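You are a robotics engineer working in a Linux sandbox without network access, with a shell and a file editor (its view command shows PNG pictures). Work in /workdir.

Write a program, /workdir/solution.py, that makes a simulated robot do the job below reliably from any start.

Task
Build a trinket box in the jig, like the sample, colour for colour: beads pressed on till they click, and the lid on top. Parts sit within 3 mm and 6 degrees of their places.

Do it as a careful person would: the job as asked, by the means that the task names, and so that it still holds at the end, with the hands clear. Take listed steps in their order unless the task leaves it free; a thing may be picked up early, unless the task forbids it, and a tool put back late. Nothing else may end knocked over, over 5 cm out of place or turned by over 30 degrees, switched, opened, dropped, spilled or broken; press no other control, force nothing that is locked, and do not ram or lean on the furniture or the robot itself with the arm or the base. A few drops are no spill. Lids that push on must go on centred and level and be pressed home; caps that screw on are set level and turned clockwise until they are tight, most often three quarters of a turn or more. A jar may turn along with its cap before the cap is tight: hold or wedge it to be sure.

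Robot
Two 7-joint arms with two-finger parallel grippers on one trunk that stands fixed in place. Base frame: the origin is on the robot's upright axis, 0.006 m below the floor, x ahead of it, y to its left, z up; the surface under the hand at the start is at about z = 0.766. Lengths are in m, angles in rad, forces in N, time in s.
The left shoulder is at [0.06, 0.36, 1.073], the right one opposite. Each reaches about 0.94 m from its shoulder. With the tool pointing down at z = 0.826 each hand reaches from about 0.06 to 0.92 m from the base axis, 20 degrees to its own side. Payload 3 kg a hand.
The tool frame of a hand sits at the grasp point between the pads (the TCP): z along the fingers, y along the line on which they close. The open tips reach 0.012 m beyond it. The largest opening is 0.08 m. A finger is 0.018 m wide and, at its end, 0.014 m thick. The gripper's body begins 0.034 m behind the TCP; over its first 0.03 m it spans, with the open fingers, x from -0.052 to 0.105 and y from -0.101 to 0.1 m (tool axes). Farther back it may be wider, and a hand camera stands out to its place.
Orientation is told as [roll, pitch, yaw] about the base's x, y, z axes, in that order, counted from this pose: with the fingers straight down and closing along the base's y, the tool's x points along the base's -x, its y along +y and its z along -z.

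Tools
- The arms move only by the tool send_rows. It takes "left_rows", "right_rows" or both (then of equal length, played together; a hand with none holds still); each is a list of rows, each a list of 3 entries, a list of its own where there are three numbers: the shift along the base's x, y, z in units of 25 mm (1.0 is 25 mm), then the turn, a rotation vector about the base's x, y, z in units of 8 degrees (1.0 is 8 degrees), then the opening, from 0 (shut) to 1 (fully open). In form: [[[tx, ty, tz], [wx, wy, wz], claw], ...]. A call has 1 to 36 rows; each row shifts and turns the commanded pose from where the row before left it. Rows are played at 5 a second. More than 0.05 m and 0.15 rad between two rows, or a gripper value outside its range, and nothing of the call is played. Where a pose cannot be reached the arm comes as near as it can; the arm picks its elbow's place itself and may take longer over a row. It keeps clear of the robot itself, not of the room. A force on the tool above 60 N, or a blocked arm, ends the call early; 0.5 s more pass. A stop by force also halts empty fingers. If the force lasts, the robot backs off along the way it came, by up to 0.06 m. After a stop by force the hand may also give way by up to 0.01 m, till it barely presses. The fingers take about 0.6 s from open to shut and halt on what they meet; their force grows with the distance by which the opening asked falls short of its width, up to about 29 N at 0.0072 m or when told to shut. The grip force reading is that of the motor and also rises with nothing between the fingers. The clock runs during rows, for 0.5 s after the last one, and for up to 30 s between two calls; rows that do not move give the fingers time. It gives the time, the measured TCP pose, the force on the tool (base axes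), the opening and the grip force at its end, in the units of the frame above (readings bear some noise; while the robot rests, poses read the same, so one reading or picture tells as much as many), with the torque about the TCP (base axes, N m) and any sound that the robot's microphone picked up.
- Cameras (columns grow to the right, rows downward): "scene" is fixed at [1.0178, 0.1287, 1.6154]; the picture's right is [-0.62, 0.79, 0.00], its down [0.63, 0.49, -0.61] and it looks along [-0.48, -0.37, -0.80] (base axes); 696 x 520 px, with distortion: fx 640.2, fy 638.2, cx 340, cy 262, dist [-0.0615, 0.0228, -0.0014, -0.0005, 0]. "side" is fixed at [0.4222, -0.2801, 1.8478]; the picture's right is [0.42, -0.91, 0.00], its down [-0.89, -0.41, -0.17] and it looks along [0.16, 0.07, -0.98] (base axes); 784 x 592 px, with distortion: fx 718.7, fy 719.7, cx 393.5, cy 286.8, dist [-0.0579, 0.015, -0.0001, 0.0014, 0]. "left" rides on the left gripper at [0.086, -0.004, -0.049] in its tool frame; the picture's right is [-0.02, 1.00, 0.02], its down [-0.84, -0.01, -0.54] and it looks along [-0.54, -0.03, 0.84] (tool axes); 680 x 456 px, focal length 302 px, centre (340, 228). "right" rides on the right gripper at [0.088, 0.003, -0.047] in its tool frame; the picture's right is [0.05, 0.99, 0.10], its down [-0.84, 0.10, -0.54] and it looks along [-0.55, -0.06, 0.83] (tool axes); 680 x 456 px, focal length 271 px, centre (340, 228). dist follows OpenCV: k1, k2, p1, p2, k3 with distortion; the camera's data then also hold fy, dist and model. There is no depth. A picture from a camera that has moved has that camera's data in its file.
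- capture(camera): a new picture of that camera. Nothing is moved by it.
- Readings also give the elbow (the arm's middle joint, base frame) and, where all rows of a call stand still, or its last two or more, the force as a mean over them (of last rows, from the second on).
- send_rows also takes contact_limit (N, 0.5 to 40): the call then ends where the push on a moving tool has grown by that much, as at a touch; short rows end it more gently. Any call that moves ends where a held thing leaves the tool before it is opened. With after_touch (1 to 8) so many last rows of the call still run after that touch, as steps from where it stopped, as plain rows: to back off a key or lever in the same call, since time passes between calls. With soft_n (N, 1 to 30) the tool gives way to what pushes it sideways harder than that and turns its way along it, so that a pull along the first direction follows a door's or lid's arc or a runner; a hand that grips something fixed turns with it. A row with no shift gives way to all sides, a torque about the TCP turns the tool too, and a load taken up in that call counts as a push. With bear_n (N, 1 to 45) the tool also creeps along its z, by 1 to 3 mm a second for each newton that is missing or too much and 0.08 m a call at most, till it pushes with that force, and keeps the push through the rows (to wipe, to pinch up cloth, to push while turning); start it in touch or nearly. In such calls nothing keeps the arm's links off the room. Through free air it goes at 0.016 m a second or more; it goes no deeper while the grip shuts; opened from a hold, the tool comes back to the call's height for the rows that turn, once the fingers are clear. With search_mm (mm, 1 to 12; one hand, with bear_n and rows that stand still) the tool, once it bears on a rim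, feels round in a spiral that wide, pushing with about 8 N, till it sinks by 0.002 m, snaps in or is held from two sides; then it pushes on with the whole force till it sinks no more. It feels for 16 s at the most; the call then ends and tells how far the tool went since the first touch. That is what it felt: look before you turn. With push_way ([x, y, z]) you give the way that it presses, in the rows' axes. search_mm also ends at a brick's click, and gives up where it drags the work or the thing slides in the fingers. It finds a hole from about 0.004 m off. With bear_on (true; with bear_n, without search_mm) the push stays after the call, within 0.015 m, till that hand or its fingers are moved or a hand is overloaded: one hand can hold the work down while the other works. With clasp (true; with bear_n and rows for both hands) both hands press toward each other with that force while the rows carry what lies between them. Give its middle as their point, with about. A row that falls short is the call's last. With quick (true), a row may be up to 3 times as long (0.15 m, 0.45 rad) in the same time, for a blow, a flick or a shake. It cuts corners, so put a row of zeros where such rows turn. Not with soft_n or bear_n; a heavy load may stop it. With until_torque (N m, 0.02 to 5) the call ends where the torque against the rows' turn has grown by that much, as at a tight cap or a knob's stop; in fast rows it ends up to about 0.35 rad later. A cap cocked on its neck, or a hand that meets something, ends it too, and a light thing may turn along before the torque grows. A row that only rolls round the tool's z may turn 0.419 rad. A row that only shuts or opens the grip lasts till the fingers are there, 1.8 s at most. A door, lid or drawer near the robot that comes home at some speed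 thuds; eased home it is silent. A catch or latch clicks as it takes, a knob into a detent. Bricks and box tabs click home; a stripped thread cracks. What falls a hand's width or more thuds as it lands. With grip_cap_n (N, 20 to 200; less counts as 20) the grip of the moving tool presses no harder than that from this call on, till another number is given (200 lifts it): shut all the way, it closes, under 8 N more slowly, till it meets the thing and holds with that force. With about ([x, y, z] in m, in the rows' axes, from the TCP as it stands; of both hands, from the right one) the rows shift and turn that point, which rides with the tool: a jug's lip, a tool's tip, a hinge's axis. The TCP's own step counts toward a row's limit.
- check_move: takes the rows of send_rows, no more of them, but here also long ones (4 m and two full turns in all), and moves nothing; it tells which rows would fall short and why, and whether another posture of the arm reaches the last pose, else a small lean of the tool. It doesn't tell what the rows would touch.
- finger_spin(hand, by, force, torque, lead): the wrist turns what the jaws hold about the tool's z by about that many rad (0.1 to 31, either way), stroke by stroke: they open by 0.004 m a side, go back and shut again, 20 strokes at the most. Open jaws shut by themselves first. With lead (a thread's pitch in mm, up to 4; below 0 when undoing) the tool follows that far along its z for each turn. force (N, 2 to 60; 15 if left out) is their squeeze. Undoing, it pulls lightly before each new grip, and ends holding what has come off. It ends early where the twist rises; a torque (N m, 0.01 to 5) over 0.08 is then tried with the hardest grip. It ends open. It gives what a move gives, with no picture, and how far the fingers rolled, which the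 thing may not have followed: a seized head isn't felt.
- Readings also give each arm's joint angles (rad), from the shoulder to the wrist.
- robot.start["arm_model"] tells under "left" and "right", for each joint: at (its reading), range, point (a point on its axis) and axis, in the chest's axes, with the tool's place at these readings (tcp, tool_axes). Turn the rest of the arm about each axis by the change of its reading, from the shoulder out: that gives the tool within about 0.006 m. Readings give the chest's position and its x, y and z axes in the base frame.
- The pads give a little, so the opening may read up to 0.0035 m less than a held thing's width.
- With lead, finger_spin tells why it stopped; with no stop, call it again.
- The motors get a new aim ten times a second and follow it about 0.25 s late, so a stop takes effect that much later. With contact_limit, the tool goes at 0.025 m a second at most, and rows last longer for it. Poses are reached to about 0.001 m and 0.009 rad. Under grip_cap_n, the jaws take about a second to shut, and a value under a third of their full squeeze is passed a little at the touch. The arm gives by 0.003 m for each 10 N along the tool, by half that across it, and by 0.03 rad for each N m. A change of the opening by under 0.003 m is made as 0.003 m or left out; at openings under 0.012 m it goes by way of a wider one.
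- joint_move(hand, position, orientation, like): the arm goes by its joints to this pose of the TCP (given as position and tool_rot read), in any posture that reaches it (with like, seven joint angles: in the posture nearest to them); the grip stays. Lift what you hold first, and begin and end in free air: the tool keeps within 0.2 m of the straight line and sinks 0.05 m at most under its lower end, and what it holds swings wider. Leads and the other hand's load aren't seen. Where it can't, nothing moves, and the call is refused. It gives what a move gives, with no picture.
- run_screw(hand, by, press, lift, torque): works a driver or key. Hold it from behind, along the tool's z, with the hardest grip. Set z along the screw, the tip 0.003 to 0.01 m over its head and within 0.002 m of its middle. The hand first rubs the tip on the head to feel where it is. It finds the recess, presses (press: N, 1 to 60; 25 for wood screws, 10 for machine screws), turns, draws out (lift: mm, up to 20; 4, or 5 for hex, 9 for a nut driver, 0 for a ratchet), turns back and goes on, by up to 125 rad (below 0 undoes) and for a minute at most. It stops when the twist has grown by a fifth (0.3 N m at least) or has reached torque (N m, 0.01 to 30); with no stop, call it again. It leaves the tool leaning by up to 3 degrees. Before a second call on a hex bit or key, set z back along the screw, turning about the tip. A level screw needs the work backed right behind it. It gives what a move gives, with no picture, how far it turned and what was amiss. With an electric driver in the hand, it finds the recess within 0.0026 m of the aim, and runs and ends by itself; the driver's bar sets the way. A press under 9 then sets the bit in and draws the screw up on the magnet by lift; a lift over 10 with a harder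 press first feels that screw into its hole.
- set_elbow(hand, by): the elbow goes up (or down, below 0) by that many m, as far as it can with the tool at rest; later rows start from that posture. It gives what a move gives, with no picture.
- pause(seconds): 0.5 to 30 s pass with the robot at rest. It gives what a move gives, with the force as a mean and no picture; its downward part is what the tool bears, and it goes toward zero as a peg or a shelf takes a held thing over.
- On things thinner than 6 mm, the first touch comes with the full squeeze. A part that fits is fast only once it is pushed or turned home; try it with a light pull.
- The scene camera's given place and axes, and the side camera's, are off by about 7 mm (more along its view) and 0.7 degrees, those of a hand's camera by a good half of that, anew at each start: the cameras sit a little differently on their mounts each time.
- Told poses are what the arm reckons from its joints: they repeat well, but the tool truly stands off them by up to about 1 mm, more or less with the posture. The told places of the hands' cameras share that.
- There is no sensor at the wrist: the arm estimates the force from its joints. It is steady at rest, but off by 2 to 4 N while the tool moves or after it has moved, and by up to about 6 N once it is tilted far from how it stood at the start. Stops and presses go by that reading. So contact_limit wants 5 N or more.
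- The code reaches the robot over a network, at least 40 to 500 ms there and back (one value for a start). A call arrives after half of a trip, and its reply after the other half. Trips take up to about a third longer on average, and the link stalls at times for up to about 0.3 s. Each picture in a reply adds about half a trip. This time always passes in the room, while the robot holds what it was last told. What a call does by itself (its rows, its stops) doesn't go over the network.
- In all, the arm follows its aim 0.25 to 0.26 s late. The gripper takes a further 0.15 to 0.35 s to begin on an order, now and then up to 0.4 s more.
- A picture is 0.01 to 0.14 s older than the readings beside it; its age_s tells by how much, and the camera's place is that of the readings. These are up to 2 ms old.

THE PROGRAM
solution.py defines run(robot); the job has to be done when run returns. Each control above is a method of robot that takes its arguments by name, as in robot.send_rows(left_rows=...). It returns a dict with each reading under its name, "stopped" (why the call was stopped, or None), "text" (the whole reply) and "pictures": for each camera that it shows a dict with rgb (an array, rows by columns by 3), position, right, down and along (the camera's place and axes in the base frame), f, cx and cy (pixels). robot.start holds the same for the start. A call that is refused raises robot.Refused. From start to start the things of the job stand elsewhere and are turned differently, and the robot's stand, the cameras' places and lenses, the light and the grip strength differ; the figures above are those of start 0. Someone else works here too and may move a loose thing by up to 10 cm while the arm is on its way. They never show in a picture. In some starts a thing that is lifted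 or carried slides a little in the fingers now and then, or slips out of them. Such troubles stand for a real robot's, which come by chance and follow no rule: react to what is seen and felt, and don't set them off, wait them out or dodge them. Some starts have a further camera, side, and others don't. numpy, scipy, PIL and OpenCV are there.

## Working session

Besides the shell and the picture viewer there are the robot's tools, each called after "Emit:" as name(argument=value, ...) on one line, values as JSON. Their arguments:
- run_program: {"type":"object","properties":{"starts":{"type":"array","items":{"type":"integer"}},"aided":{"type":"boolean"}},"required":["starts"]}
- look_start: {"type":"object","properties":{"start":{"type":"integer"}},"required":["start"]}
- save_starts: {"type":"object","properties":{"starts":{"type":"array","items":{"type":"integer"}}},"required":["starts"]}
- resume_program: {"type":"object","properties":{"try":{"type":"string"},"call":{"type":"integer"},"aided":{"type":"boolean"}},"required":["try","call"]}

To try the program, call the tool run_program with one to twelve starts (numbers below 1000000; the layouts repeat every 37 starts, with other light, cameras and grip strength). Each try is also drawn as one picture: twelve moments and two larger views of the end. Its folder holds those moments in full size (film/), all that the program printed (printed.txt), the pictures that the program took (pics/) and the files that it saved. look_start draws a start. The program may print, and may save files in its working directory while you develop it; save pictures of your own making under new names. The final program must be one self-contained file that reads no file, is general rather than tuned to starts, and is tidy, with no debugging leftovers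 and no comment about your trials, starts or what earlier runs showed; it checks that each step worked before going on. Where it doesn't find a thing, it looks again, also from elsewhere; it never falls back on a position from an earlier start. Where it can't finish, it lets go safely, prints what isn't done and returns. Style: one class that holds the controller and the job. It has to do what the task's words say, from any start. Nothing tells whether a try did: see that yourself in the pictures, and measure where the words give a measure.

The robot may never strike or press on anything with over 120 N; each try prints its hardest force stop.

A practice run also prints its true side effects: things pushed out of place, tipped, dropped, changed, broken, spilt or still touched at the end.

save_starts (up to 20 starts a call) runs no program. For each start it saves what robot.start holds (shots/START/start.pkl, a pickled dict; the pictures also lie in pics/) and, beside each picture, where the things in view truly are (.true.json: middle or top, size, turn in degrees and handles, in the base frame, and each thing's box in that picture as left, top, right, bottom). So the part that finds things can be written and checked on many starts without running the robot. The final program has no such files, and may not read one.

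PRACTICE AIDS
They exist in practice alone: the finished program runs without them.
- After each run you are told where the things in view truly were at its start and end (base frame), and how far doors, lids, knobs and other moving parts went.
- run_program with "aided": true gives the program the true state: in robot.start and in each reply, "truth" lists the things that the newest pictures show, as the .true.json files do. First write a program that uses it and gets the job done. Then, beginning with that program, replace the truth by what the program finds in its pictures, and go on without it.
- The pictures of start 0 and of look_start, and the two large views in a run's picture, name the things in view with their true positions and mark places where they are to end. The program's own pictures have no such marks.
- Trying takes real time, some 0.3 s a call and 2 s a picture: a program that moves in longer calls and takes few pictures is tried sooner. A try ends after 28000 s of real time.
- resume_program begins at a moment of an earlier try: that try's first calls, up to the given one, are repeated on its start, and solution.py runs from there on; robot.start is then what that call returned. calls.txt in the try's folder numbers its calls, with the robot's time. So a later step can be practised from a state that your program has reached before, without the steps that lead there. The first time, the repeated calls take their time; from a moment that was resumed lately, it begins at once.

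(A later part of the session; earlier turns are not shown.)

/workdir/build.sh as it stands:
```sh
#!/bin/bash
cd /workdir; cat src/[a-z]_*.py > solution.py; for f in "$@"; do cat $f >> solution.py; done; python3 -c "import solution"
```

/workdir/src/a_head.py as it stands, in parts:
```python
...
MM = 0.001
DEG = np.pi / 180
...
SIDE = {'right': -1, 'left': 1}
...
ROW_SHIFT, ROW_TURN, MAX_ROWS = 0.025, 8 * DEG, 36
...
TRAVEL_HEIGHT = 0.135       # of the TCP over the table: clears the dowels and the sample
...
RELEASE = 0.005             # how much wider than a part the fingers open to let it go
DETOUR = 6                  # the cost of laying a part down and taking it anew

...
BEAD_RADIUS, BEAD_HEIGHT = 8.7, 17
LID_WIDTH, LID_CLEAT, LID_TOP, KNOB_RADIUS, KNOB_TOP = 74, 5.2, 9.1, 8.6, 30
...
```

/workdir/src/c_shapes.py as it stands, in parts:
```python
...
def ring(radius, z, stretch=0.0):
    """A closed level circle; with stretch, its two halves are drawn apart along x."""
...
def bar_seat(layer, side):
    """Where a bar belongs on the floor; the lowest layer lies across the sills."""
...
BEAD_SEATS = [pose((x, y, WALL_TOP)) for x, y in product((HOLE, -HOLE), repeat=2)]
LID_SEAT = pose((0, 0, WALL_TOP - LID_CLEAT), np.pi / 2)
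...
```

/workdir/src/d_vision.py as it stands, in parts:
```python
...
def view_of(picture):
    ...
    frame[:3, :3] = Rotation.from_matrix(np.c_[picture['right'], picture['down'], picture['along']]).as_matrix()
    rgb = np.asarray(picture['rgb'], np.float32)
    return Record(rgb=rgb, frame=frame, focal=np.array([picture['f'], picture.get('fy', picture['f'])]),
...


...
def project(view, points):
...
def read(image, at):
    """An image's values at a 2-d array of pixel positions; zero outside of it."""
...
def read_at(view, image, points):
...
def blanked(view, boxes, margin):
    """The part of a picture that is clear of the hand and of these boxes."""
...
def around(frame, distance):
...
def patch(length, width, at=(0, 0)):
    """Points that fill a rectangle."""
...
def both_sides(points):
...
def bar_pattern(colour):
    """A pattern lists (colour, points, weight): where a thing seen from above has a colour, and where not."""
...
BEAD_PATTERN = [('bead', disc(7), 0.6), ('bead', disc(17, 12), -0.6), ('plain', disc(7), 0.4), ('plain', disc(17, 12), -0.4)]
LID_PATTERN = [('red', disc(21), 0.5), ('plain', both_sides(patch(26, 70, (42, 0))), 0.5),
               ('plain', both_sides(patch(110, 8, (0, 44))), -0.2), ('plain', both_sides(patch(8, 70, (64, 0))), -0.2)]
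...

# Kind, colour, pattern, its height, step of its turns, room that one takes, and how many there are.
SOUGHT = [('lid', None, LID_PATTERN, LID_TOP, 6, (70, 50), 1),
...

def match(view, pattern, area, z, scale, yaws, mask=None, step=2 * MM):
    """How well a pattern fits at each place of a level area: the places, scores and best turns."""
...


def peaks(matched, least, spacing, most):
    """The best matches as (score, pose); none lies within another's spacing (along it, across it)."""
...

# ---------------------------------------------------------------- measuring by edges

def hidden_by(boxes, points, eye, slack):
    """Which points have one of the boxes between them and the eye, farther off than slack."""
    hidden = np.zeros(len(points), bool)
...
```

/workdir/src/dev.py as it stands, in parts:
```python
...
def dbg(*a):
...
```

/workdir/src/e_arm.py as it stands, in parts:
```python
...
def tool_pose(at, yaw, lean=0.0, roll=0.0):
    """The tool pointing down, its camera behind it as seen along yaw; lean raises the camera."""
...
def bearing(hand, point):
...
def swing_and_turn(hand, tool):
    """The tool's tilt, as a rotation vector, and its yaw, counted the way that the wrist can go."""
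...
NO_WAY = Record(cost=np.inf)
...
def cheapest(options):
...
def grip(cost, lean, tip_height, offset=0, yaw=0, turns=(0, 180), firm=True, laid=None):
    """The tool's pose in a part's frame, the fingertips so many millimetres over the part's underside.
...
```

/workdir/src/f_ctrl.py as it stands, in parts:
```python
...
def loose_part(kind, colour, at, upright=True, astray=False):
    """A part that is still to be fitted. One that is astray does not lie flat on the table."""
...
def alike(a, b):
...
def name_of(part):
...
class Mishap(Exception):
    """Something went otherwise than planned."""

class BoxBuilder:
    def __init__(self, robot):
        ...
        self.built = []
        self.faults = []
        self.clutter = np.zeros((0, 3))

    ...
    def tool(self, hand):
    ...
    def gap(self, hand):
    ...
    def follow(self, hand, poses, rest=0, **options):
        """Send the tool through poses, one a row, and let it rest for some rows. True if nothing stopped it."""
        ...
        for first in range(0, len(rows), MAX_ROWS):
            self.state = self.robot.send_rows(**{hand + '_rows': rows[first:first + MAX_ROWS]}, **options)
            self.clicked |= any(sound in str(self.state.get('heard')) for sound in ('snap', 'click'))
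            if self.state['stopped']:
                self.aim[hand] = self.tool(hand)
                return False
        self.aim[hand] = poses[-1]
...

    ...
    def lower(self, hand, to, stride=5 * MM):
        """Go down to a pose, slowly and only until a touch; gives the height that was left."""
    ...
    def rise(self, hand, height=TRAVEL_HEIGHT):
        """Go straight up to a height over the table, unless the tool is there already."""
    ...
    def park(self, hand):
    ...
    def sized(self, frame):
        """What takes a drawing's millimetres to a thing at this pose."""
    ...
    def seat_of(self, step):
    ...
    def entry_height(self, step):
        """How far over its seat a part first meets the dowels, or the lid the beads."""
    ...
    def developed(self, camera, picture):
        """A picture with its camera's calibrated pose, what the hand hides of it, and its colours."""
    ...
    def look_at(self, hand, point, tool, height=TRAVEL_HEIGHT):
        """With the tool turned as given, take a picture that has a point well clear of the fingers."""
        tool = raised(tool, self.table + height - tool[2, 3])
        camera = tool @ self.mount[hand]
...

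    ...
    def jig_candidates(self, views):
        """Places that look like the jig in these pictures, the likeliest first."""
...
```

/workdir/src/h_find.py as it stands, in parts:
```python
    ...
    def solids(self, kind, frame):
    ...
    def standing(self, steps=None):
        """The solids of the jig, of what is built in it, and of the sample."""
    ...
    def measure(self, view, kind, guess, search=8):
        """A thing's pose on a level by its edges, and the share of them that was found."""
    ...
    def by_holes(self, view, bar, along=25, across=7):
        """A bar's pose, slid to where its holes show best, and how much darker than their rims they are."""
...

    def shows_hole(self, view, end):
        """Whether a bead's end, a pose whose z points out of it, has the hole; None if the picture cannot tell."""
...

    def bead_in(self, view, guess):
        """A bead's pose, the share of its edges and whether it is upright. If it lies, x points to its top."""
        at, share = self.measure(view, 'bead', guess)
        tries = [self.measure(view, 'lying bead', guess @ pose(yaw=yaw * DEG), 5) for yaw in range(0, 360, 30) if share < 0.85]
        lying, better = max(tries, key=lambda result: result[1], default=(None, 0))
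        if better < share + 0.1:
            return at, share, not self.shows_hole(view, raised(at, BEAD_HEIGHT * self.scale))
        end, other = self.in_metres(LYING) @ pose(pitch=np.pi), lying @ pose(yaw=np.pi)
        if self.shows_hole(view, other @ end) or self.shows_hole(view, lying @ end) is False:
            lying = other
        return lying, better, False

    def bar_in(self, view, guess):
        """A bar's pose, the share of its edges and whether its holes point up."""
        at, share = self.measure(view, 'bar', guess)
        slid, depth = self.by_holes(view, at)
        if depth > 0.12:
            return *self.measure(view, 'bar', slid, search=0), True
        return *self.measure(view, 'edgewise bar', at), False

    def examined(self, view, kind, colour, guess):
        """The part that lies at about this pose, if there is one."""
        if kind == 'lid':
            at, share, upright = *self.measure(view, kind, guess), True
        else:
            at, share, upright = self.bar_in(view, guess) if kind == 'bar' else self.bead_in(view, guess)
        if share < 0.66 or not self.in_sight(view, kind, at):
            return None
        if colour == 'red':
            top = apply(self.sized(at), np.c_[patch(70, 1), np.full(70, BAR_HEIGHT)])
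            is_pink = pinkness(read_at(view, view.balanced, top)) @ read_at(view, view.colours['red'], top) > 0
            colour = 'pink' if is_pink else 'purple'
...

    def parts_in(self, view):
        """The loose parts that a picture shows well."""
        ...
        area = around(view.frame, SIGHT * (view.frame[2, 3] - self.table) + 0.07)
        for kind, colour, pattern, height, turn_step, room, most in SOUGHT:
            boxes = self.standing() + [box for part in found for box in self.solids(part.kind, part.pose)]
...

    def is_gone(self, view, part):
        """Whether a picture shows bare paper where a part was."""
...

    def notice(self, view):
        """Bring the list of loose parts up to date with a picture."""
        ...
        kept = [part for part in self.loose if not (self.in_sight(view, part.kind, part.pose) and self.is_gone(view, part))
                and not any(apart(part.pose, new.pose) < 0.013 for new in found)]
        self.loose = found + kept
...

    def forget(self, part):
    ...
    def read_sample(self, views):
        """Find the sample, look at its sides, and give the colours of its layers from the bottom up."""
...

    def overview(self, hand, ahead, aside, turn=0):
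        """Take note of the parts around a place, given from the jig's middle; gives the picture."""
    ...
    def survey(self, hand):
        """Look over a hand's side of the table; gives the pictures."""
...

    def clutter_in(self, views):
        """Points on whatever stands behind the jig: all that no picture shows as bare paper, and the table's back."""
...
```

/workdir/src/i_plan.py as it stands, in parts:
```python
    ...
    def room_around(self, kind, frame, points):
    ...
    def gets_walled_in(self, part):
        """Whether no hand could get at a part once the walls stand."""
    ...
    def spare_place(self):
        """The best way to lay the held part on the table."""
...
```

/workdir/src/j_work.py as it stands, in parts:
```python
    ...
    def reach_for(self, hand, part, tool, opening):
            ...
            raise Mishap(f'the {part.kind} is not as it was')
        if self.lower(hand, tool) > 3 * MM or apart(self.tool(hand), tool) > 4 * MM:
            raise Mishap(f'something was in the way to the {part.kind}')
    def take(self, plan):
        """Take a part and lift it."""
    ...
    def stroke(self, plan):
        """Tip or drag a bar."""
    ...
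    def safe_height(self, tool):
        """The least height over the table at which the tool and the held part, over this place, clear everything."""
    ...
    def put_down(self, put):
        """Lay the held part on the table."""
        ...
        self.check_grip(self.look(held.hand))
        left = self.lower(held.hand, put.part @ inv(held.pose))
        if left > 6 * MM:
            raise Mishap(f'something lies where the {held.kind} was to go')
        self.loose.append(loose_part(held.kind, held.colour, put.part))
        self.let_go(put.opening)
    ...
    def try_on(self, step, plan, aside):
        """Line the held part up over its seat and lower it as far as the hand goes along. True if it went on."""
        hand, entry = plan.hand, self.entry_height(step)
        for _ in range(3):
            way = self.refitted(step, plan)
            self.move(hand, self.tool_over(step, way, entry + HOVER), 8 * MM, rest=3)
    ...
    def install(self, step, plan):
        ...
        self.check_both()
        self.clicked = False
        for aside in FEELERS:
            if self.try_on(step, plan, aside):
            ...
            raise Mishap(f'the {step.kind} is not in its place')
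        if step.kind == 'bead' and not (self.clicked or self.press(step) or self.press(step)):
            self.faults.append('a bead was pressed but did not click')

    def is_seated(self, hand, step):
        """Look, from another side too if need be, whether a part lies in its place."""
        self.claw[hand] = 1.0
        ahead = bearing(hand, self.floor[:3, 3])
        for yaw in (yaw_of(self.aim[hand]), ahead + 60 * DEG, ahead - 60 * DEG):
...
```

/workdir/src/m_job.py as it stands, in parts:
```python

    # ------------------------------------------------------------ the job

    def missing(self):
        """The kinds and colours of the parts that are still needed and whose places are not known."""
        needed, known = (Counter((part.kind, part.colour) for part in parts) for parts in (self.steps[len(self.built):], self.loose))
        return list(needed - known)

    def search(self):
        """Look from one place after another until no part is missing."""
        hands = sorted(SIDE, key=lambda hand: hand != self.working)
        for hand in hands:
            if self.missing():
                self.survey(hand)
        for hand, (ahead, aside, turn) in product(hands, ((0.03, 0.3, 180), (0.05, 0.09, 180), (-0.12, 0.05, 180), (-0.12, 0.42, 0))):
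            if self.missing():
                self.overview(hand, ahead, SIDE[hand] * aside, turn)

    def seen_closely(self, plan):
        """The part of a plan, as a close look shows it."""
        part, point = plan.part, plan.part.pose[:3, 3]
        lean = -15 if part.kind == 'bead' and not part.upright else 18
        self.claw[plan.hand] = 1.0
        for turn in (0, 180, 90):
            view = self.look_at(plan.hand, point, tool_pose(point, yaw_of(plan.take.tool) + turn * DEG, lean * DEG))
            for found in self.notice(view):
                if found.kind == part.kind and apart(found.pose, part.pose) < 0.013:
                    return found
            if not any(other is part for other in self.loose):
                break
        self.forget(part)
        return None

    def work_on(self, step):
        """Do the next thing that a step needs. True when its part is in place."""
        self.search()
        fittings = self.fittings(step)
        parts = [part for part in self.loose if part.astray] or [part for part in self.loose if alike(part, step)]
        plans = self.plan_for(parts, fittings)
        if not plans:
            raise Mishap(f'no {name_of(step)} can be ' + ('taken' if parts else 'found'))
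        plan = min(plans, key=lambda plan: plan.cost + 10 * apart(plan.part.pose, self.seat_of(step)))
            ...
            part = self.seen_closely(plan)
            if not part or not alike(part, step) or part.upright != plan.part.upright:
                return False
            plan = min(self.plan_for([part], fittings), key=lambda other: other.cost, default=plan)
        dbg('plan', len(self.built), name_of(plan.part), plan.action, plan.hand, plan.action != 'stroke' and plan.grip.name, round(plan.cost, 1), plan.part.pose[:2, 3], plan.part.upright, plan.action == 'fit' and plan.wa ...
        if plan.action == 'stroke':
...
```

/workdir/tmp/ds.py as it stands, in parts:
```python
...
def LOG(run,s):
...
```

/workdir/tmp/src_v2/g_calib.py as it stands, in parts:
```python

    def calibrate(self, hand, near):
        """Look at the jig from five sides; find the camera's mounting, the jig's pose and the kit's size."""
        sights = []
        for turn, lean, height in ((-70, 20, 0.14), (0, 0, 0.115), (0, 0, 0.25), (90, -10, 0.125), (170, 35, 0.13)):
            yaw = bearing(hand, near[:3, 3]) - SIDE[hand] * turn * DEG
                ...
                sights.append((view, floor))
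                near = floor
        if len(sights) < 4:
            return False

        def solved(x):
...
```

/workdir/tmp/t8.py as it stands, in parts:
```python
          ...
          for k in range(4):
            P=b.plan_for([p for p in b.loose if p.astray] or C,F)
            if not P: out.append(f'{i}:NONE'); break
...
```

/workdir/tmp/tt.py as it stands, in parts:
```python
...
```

```bash
cd /workdir/tmp && python3 tt.py 11 5 bead 310,324 | cut -c1-300; cat > t33.py <<'E'
from ds import *
L=LOG(11,5); ims=[]
t=[t for t in L[324][2]['truth'] if 'bead' in t['name'] and t['tilt']>20][0]; print(t)
for i in [i for i in caps(11,5) if 305<i<330]:
    b,v=at(11,5,i); u=project(v,np.array(t['centre']))
    if 0<u[0]<680 and 0<u[1]<456:
        im=cv2.resize(cv2.getRectSubPix(v.rgb[:,:,::-1].astype(np.uint8),(44,44),tuple(map(float,u))),None,fx=5,fy=5,interpolation=cv2.INTER_CUBIC); e=v.frame[:3,3]-t['centre']
        cv2.putText(im,f'{i} az{np.arctan2(e[1],e[0])/DEG:.0f} z{np.arccos(e[2]/norm(e))/DEG:.0f}',(3,16),0,0.5,(0,0,255),1); ims.append(im)
sheet(ims,6)
E
python3 t33.py
```

```text
310 capt None None None ((0.128, -0.1, 0.054), -173.0, 90) ((0.628, -0.028, 0.768), 97.0, 90) ((0.508, -0.298, 0.768), -47.0, 0) ((0.722, -0.098, 0.833), 119.0, 0)
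324 capt None None None
{'name': 'corner bead', 'centre': [0.628, -0.028, 0.768], 'size': [0.017, 0.017, 0.017], 'yaw': 97.0, 'tilt': 90, 'foot_top_z': [0.757, 0.779]}
```

View /workdir/tmp/m.png

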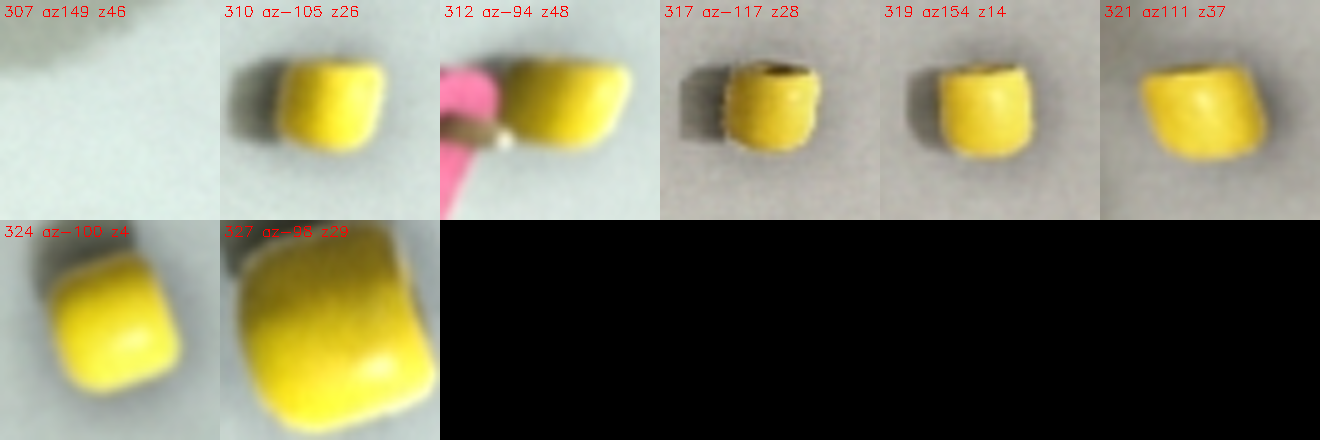

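```bash
cd /workdir/tmp && cat > t34.py <<'E'
from ds import *
quiet()
for s in (2,5,6,7,8,9,10,13):
    L=LOG(11,s); out=[]
    for i in caps(11,s):
        sn=L[i][2]['snap']; c=L[i][1]['camera']
        if sn['held'] or len(sn['built'])<8 or abs(sn['aim'][c][2,3]-sn['table']-0.135)>0.005: continue
        b,v=at(11,s,i)
        for t in L[i][2]['truth']:
            if 'bead' in t['name'] and abs(t['centre'][2]-b.table)<0.015 and norm(v.frame[:2,3]-t['centre'][:2])<0.05:
                g=pose((*t['centre'][:2],b.table)); a,sh=b.measure(v,'bead',g)
                ly=max((b.measure(v,'lying bead',g@pose(yaw=y*DEG),5)[1],y) for y in range(0,360,30))
                out.append(f"{'L' if t['tilt'] else ''}{sh:.2f}/{ly[0]:.2f}")
    print(s,*out)
E
python3 t34.py
```

```text
2 0.97/0.67 0.98/0.60 0.96/0.76 0.98/0.64 0.98/0.69
5 0.97/0.58 0.97/0.59 0.97/0.59 0.98/0.58 L0.55/0.74
6 0.95/0.73 0.90/0.72 0.97/0.69 0.92/0.67
7 0.98/0.67 0.97/0.69 0.98/0.68 0.98/0.67
8 0.77/0.72 0.81/0.70 0.98/0.71 0.99/0.71
9 0.97/0.67 0.98/0.69 0.97/0.69 0.97/0.66
10 0.98/0.68 0.99/0.81 0.98/0.76 0.99/0.63 0.99/0.64
13 0.94/0.69 0.99/0.72 0.99/0.74 0.97/0.67 0.99/0.73
```

```bash
cd /workdir && python3 - <<'E'
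p='src/h_find.py'; s=open(p).read()
a=s.index('    def shows_hole'); b=s.index('    def examined')
s=s[:a]+'''    def bead_in(self, view, guess):
        """A bead's pose, the share of its edges and whether its outline is that of an upright one."""
        at, share = self.measure(view, 'bead', guess)
        tries = [self.measure(view, 'lying bead', guess @ pose(yaw=yaw * DEG), 5) for yaw in range(0, 360, 30) if share < 0.85]
        lying, better = max(tries, key=lambda result: result[1], default=(None, 0))
        return (at, share, True) if better < share + 0.1 else (lying, better + 0.1, False)

    def hole_in(self, view, bead):
        """How plainly a picture shows a hole in a bead, and the way that it points."""
        middle = bead[:3, 3] + (0, 0, BEAD_RADIUS * self.scale)
        eye = (view.frame[:3, 3] - middle) / norm(view.frame[:3, 3] - middle)

        def plainness(end):
            inner, rim = (read_at(view, view.rgb, apply(self.sized(end), ring(radius, BEAD_HEIGHT / 2))).sum(1) for radius in (1, 5.2))
            return (1 - inner.mean() / (np.percentile(rim, 25) + 1)) * np.clip(3 * end[:3, 2] @ eye - 1, 0, 1)

        end = max([pose(middle)] + [pose(middle, yaw * DEG, pitch * DEG) for yaw in range(0, 360, 6) for pitch in (82, 90, 98)],
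                  key=plainness)
        return plainness(end), end[:3, 2]

    def bar_in(self, view, guess):
        """A bar's pose, the share of its edges and whether its holes point up."""
        at, share = self.measure(view, 'bar', guess)
        slid, depth = self.by_holes(view, at)
        if depth > 0.12:
            return *self.measure(view, 'bar', slid, search=0), True
        at, share = self.measure(view, 'edgewise bar', at)
        beside = apply(self.sized(at), np.c_[both_sides(patch(100, 1, (0, 17))), np.full(200, 7)])
        return at, share * (read_at(view, view.colours['paper'], beside).mean() > 0.55), False

'''+s[b:]
s=s.replace('''                and not any(apart(part.pose, new.pose) < 0.013 for new in found)]''','''                and not any(self.room_around(new.kind, new.pose, part.pose[None, :3, 3]) < 5 * MM for new in found)]''')
open(p,'w').write(s)
p='src/m_job.py'; s=open(p).read()
a=s.index('    def seen_closely'); b=s.index('    def work_on')
s=s[:a]+'''    def find_hole(self, hand, bead, view):
        """Tell how a bead lies: by a picture from above if it looks round in that, else from all sides."""
        point, views = bead.pose[:3, 3], [view]
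        if self.measure(view, 'bead', bead.pose)[1] < 0.85:
            for turn in (180, 95, 10, -80):
                views.append(self.look_at(hand, point, tool_pose(point, bearing(hand, point) - SIDE[hand] * turn * DEG, -25 * DEG)))
        plainness, way = max((self.hole_in(view, bead.pose) for view in views), key=lambda result: result[0])
        dbg('hole', plainness, way)
        bead.pose, bead.upright = pose(point, np.arctan2(-way[1], -way[0])), plainness < 0.2

    def seen_closely(self, plan):
        """The part of a plan, as a close look shows it."""
        part, point = plan.part, plan.part.pose[:3, 3]
        self.claw[plan.hand] = 1.0
        for turn in (0, 180, 90):
            view = self.look_at(plan.hand, point, tool_pose(point, yaw_of(plan.take.tool) + turn * DEG, 18 * DEG))
            for found in self.notice(view):
                if found.kind == part.kind and apart(found.pose, part.pose) < 0.013:
                    if found.kind == 'bead':
                        self.find_hole(plan.hand, found, view)
                    return found
            if not any(other is part for other in self.loose):
                break
        self.forget(part)
        return None

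'''+s[b:]
s=s.replace('''            if not part or not alike(part, step) or part.upright != plan.part.upright:
                return False
            plan = min(self.plan_for([part], fittings), key=lambda other: other.cost, default=plan)
''','''            plan = cheapest(self.plan_for([part] if part and alike(part, step) else [], fittings))
            if plan is NO_WAY:
                return False
''')
open(p,'w').write(s)
E
./build.sh src/dev.py; cd tmp; cat > t35.py <<'E'
from ds import *
quiet()
for r,s,I in ((11,0,(110,114)),(11,10,(345,347)),(11,5,(310,317,319,321,324))):
    for i in I:
        b,v=at(r,s,i); print(s,i,[(name_of(p),p.upright)+((round(b.hole_in(v,p.pose)[0],2),) if p.kind=='bead' else ()) for p in b.parts_in(v)])
E
python3 t35.py | sed 's/np.float64//g; s/np.float32//g'
```

```text
0 110 [('purple bar', False), ('pink bar', True), ('pink bar', True), ('green bar', True), ('plain bar', True), ('plain bar', True), ('bead', True, (0.01)), ('bead', True, (0.07)), ('bead', True, (-0.0)), ('bead', True, (0.02))]
0 114 [('lid', True), ('pink bar', True), ('pink bar', True), ('green bar', True), ('bead', True, (0.03))]
10 345 []
10 347 []
5 310 [('bead', True, (0.01))]
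5 317 [('bead', True, (0.11))]
5 319 [('bead', True, (0.0))]
5 321 [('bead', False, (0.03))]
5 324 [('bead', False, (-0.0))]
```

```bash
cd /workdir && python3 - <<'E'
p='src/d_vision.py'; s=open(p).read()
a=s.index("# Kind, colour, pattern"); b=s.index("def match(")
s=s[:a]+'''# For each kind and tone: the pattern, its height, the step of its turns, the room that one takes, and how many there are.
SOUGHT = {('lid', None): (LID_PATTERN, LID_TOP, 6, (70, 50), 1),
          ('bar', 'red'): (bar_pattern('red'), 7, 4, (80, 11), 4),
          ('bar', 'green'): (bar_pattern('green'), 7, 4, (80, 11), 2),
          ('bar', 'plain'): (bar_pattern('plain'), 7, 4, (80, 11), 2),
          ('bead', None): (BEAD_PATTERN, 9, 180, (13, 13), 4)}


def tone_of(colour):
    return 'red' if colour in ('pink', 'purple') else colour


'''+s[b:]
s=s.replace('''

# ---------------------------------------------------------------- measuring by edges
''','''

def match_in_space(views, masks, pattern, scale, seeds, spread):
    """The score and pose at which a pattern fits several pictures best: a random search from some level poses."""
    chance = np.random.default_rng(0)
    terms = [(view, cv2.GaussianBlur(view.colours[colour] * mask, (0, 0), 2), chance.permutation(points)[:60] * scale, weight)
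             for (view, mask), (colour, points, weight) in product(zip(views, masks), pattern)]
    best = np.array([[*seed[:3, 3], yaw_of(seed), 0, 0] for seed in seeds])
    for width in np.geomspace(1, 0.05, 16):
        tries = np.vstack([best] + [best + chance.normal(size=best.shape) * spread * width for _ in range(40)])
        axes = Rotation.from_euler('ZYX', tries[:, 3:]).as_matrix().transpose(0, 2, 1)[:, :2]
        score = sum(weight * read(image, project(view, tries[:, None, :3] + points @ axes)).mean(1)
                    for view, image, points, weight in terms) / len(views)
        best = tries[np.argsort(-score)[:25]]
    return score.max(), pose(best[0, :3], *best[0, 3:])


# ---------------------------------------------------------------- measuring by edges
''')
open(p,'w').write(s)

p='src/h_find.py'; s=open(p).read()
s=s.replace("for kind, colour, pattern, height, turn_step, room, most in SOUGHT:","for (kind, colour), (pattern, height, turn_step, room, most) in SOUGHT.items():")
s=s.replace('''    def is_gone(self''','''    def stray_in(self, views, kind, colour, near):
        """A part that lies anyhow, also on or against other things, as pictures from several sides show it."""
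        pattern, height, turn_step, room, _ = SOUGHT[kind, tone_of(colour)]
        known = [(part, part.pose) for part in self.loose] + [(step, self.seat_of(step)) for step in self.built]
        boxes = self.solids('sample', self.sample) + (self.standing([]) if colour == 'plain' else [])
        for thing, at in known:
            if (thing.kind, tone_of(thing.colour)) == (kind, tone_of(colour)) or (thing.kind, colour) == ('lid', 'plain'):
                boxes += self.solids(thing.kind, at)
        masks = [blanked(view, boxes, 2 * MM) for view in views]
        seeds = [seed for (view, mask), z in product(zip(views, masks), (0.01, 0.045, 0.08))
                 for _, seed in peaks(match(view, pattern, around(near, 0.17), self.table + z, self.scale,
                                            np.arange(0, 180, 2 * turn_step) * DEG, mask), 0.2, np.multiply(room, MM), 2)]
        if not seeds:
            return None
        tilts = {'bar': (25, 0), 'bead': (0, 0), 'lid': (20, 20)}[kind]
        score, at = match_in_space(views, masks, pattern, self.scale, seeds, np.r_[0.012, 0.012, 0.02, np.radians((10, *tilts))])
        dbg('stray', kind, colour, score, at[:3, 3], yaw_of(at) / DEG, tilt_of(at) / DEG)
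        if score < (0.55 if kind == 'lid' else 0.33) or not 0 < at[2, 3] - self.table < 0.11 or apply(inv(self.jig), at[:3, 3])[0] > 0.125:
            return None
        return loose_part(kind, colour, at @ pose((0, 0, -height * self.scale)), astray=True)

    def is_gone(self''')
a=s.index('    def overview'); b=s.index('    def clutter_in')
s=s[:a]+'''    def survey(self, hand, asides=(0.0, 0.16, 0.31)):
        """Look over a hand's side of the table and take note of the parts; gives the pictures."""
        views = []
        for aside in asides:
            point = apply(self.jig, (-0.085, SIDE[hand] * aside, 0))
            views.append(self.look_at(hand, point, tool_pose(point, yaw_of(self.jig), 12 * DEG), 0.23))
            self.notice(views[-1])
        return views

    def looks_round(self, hand, point, lean, height):
        """Pictures of a point from four sides, taken as they are asked for."""
        yaws = bearing(hand, point) - SIDE[hand] * np.radians((-80, 10, 95, 180))
        now = swing_and_turn(hand, self.aim[hand])[1]
        for yaw in yaws if abs(yaws[0] - now) < abs(yaws[-1] - now) else yaws[::-1]:
            yield self.look_at(hand, point, tool_pose(point, yaw, lean * DEG), height)

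'''+s[b:]
open(p,'w').write(s)

p='src/f_ctrl.py'; s=open(p).read()
s=s.replace('''            self.state = self.robot.send_rows(**{hand + '_rows': rows[first:first + MAX_ROWS]}, **options)
''','''            try:
                self.state = self.robot.send_rows(**{hand + '_rows': rows[first:first + MAX_ROWS]}, **options)
            except self.robot.Refused as refusal:
                self.state = dict(self.state, stopped=str(refusal))
''')
s=s.replace('''        """With the tool turned as given, take a picture that has a point well clear of the fingers."""
''','''        """With the tool turned as given, take a picture that has a point well clear of the open fingers."""
        self.claw[hand] = 1.0
''')
open(p,'w').write(s)

p='src/g_calib.py'; s=open(p).read()
s=s.replace("((-70, 20, 0.14), (0, 0, 0.115), (0, 0, 0.25), (90, -10, 0.125), (170, 35, 0.13))","((0, 0, 0.27), (-70, 20, 0.14), (0, 0, 0.115), (90, -10, 0.125), (170, 35, 0.13))")
s=s.replace("    def calibrate(self, hand, near):","    def calibrate(self, hand, near, twist):")
s=s.replace("SIDE[hand] * turn * DEG","SIDE[hand] * (turn + twist) * DEG")
s=s.replace('''                near = floor
        if len''','''                near = floor
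            elif not sights and share < 0.35:
                break
        if len''')
s+='''
    def find_jig(self, hand):
        """Calibrate a hand on the jig; if that fails, look for the jig from other places."""
        views = [self.developed(*item) for item in self.robot.start['pictures'].items()]
        for twist in (0, 20, -20):
            if any(self.calibrate(hand, near, twist) for near in (self.jig_candidates(views) if self.jig is None else [self.jig])):
                return
            points = [np.array([0.68, y, self.table]) for y in (-0.25, -0.1, 0.05)]
            views = [self.look_at(hand, point, tool_pose(point, twist * DEG), 0.3) for point in points] + [self.look('scene')]
        raise Mishap('the jig was not found')
'''
open(p,'w').write(s)

p='src/j_work.py'; s=open(p).read()
s=s.replace('''        left = self.lower(held.hand, put.part @ inv(held.pose))
        if left > 6 * MM:
            raise Mishap(f'something lies where the {held.kind} was to go')
''','''        self.lower(held.hand, put.part @ inv(held.pose))
''')
s=s.replace('''        if self.lower(hand, tool) > 3 * MM or''','''        if self.lower(hand, tool) > (7 if part.astray else 3) * MM or''')
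s=s.replace('''        if step.kind == 'bead' and not (self.clicked or self.press(step) or self.press(step)):
            self.faults.append('a bead was pressed but did not click')
''','')
s=s.replace('''        self.claw[hand] = 1.0
        ahead = bearing''','''        ahead = bearing''')
s=s.replace('''        self.clicked = False
        for aside''','''        for aside''')
s=s.replace('''        hand, entry = plan.hand, self.entry_height(step)
        above =''','''        hand, entry = plan.hand, self.entry_height(step)
        self.clicked = False
        above =''')
open(p,'w').write(s)

open('src/m_job.py','w').write('''
    # ------------------------------------------------------------ the job

    def missing(self):
        """The kinds and colours of the parts that are neither fitted nor known to lie somewhere."""
        needed, known = (Counter((part.kind, part.colour) for part in parts) for parts in (self.steps, self.built + self.loose))
        return list(needed - known)

    def search_around(self, hand, point):
        """Look at a place from one side after another until no part is missing; failing that, seek strays there."""
        views = []
        for view in self.looks_round(hand, np.r_[point[:2], self.table], 0, 0.2):
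            views.append(view)
            self.notice(view)
            if not self.missing():
                return
        for kind, colour in self.missing():
            self.loose += filter(None, [self.stray_in(views, kind, colour, pose(point))])

    def search(self):
        """Search one place after another until no part is missing."""
        for ahead, aside in ((-0.03, 0), (-0.05, -0.17), (-0.05, -0.35), (-0.05, 0.15), (-0.08, 0.3)):
            if self.missing():
                self.search_around('left' if aside > 0 else 'right', apply(self.jig, (ahead, aside, 0)))

    def find_hole(self, hand, bead, view):
        """Tell how a bead lies: by a picture from above if it looks round in that, else from all sides."""
        views = [view]
        if self.measure(view, 'bead', bead.pose)[1] < 0.85:
            views += self.looks_round(hand, bead.pose[:3, 3], -25, TRAVEL_HEIGHT)
        plainness, way = max((self.hole_in(view, bead.pose) for view in views), key=lambda result: result[0])
        dbg('hole', plainness, way)
        bead.pose, bead.upright = pose(bead.pose[:3, 3], np.arctan2(-way[1], -way[0])), plainness < 0.2

    def seen_closely(self, plan):
        """The part of a plan, as a close look shows it."""
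        part, point = plan.part, plan.part.pose[:3, 3]
        for turn in (0, 180, 90):
            view = self.look_at(plan.hand, point, tool_pose(point, yaw_of(plan.take.tool) + turn * DEG, 18 * DEG))
            for found in self.notice(view):
                if found.kind == part.kind and apart(found.pose, part.pose) < 0.013:
                    if found.kind == 'bead':
                        self.find_hole(plan.hand, found, view)
                    return found
            if not any(other is part for other in self.loose):
                break
        self.forget(part)
        self.search_around(plan.hand, point)
        return None

    def work_on(self, step):
        """Do the next thing that a step needs. True when its part is in place."""
        if not any(alike(part, step) for part in self.loose):
            self.search()
        fittings = self.fittings(step)
        parts = [part for part in self.loose if alike(part, step)]
        plans = self.plan_for([part for part in self.loose if part.astray], []) or self.plan_for(parts, fittings)
        if not plans:
            raise DeadEnd(f'no {name_of(step)} can be ' + ('taken' if parts else 'found'))
        plan = min(plans, key=lambda plan: plan.cost + 10 * apart(plan.part.pose, self.seat_of(step)))
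        if not plan.part.astray:
            part = self.seen_closely(plan)
            plan = cheapest(self.plan_for([part] if part and alike(part, step) else [], fittings))
            if plan is NO_WAY:
                return False
        dbg('plan', len(self.built), name_of(plan.part), plan.action, plan.hand, plan.action != 'stroke' and plan.grip.name, round(plan.cost, 1), plan.part.pose[:2, 3], plan.part.upright, plan.part.astray, plan.action == 'fit' and plan.way.rolled)
        if plan.action == 'stroke':
            self.stroke(plan)
            return False
        self.take(plan)
        if plan.action == 'lay':
            self.put_down(plan.put)
            return False
        self.install(step, plan)
        return True

    def free_hand(self):
        """Lay down what the working hand still holds, and raise it."""
        hand = self.working
        self.follow(hand, [], 2)
        if self.held and self.gap(hand) > 5 * MM:
            self.rise(hand, self.safe_height(self.aim[hand]))
            self.put_down(self.spare_place())
        self.held = None
        self.rise(hand)

    def recover(self, step):
        """After a mishap: get the hand free and look how things lie. True if the step's part is in its place."""
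        hand, place = self.working, self.tool(self.working)
        self.free_hand()
        self.loose = [part for part in self.loose if not part.astray]
        if self.missing() and apart(place, self.seat_of(step)) < 0.07 and self.is_seated(hand, step):
            return True
        self.search_around(hand, place[:3, 3])
        self.search()
        return False

    def do_step(self, step):
        """Get a step's part into its place, and a bead pressed on, whatever mishaps there are on the way."""
        upset, dead_ends = False, 0
        for _ in range(MOST_TRIES):
            try:
                in_place = upset and self.recover(step)
                upset = False
                if in_place or self.work_on(step):
                    if step.kind == 'bead' and not (self.clicked or self.press(step) or self.press(step)):
                        print('Not done: a bead was pressed hard but did not click.')
                    return True
            except Mishap as mishap:
                print(f'With the {name_of(step)}: {str(mishap)[:90]}.')
                dbg('MISHAP', mishap)
                upset, dead_ends = True, dead_ends + isinstance(mishap, DeadEnd)
                if dead_ends > 1:
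                    break
        return False

    def prepare(self):
        """Calibrate both hands, find the parts, and list the steps by the sample."""
        self.find_jig('left')
        views = self.survey('left')
        order = self.read_sample(views)
        self.find_jig('right')
        views += self.survey('right')
        self.clutter = self.clutter_in(views)
        order = order or self.read_sample(views + self.survey('right', [0.45]) + self.survey('left', [0.24, 0.45]))
        if not order:
            raise Mishap('the sample could not be read')
        self.steps = [Record(kind='bar', colour=colour, seat=bar_seat(layer, side))
                      for layer, colour in enumerate(order) for side in (-1, 1)]
        self.steps += [Record(kind='bead', colour=None, seat=seat) for seat in BEAD_SEATS]
        self.steps += [Record(kind='lid', colour=None, seat=LID_SEAT)]
        self.search()
        dbg(order, [(p.kind, p.colour) for p in self.loose])
        for part in self.loose:
            part.astray |= self.gets_walled_in(part)

    def assemble(self):
        """Do the steps in their order; nothing can be built on a wall that lacks a bar."""
        for step in self.steps:
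            if self.do_step(step):
                self.built.append(step)
            elif step.kind == 'bar':
                break
        lacking = Counter(map(name_of, self.steps)) - Counter(map(name_of, self.built))
        print('Not done: the box lacks ' + ', '.join(lacking.elements()) + '.' if lacking else 'All parts are in their places.')

    def build(self):
        try:
            self.prepare()
            self.assemble()
        except Mishap as mishap:
            print(f'Not done: nothing is built, as {mishap}.')
        for hand in sorted(SIDE, key=lambda hand: hand != self.working):
            try:
                if self.held:
                    self.free_hand()
                self.park(hand)
            except Mishap as mishap:
                print(f'Not done: the {hand} hand is not clear, as {mishap}.')


def run(robot):
    BoxBuilder(robot).build()
''')
p='src/f_ctrl.py'; s=open(p).read()
s=s.replace('''class BoxBuilder:''','''class DeadEnd(Mishap):
    """No way is seen to go on."""


class BoxBuilder:''').replace("        self.faults = []\n","")
open(p,'w').write(s)
p='src/a_head.py'; s=open(p).read()
s=s.replace("DETOUR = 6 ","MOST_TRIES = 16             # takings, strokes and looks for one part\nDETOUR = 6 ")
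open(p,'w').write(s)
E
./build.sh src/dev.py; cd tmp; python3 t17.py 2>&1 | cut -c1-200 | tail -5; sed -i 's/P=b.plan_for(\[p for p in b.loose if p.astray\] or C,F)/P=b.plan_for([p for p in b.loose if p.astray],[]) or b.plan_for(C,F)/' t8.py; python3 t8.py 11
```

```text
plan 11 bead fit right (0, 2, 0, 0) 0.0 [0.6  0.09] True False False gap in hand in hand floor in hand floor hover off in hand entered lowered floor seated floor seated floor seated M the bead is not 
t 1.213615894317627 149
press press press press press M the bead is not on its dowel
plan 12 lid fit right (10, 14, 0, 0) 0.0 [ 0.65 -0.35] True False False gap in hand in hand floor in hand floor hover off in hand entered lowered floor seated floor seated floor seated M the lid is no
t 0.9350948333740234 133
11 5s  1s | early lay | 0:drag c27 r[-3, 25] | 0:r30,19 c0/29 s50 R8 | 1:lay l30 c12 | 4:r20,30 c4/27 s28 R8 | 5:lay r-15 c7 | 7:drag c10 r[-15, -20] | 8:r24,0 c0/0 | 9:r16,0 c0/0
```

```bash
cd /workdir && cat > tmp/drops.py <<'E'

# test harness: lets go of held parts at random moments, to exercise the recovery
_plain_follow = BoxBuilder.follow
_DROP_P = {'bar': 0.4, 'bead': 0.6, 'lid': 0.8}
def _follow(b, hand, poses, rest=0, **o):
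    if not hasattr(b, '_rng'): b._rng = np.random.default_rng(int(abs(b.aim['left'][0, 3]) * 1e5) + _SEED); b._done = set()
    h = b.held
    if h and not hasattr(h, 'left'):
        h.left = b._rng.integers(3, 48) if len(b.built) not in b._done and b._rng.random() < _DROP_P[h.kind] else 10 ** 6; b._done.add(len(b.built))
    if h and not o and h.left < len(poses) + rest:
        _plain_follow(b, hand, poses[:max(1, h.left)]); T = b.tool(hand)
        b.claw[hand] = 0.33; _plain_follow(b, hand, [], 3); b.claw[hand] = 0; _plain_follow(b, hand, [], 3); h.left = 10 ** 6
        dbg('DROP', len(b.built), name_of(h), (apply(inv(b.jig), T[:3, 3]) * 1000).round())
        b.state = dict(b.state, stopped='dropped'); return False
    if h: h.left -= len(poses) + rest if not o else -10 ** 6
    return _plain_follow(b, hand, poses, rest, **o)
BoxBuilder.follow = _follow
_SEED = 0
E
./build.sh src/dev.py tmp/drops.py; cp -r src tmp/src_v3
```

```text
(no output)
```

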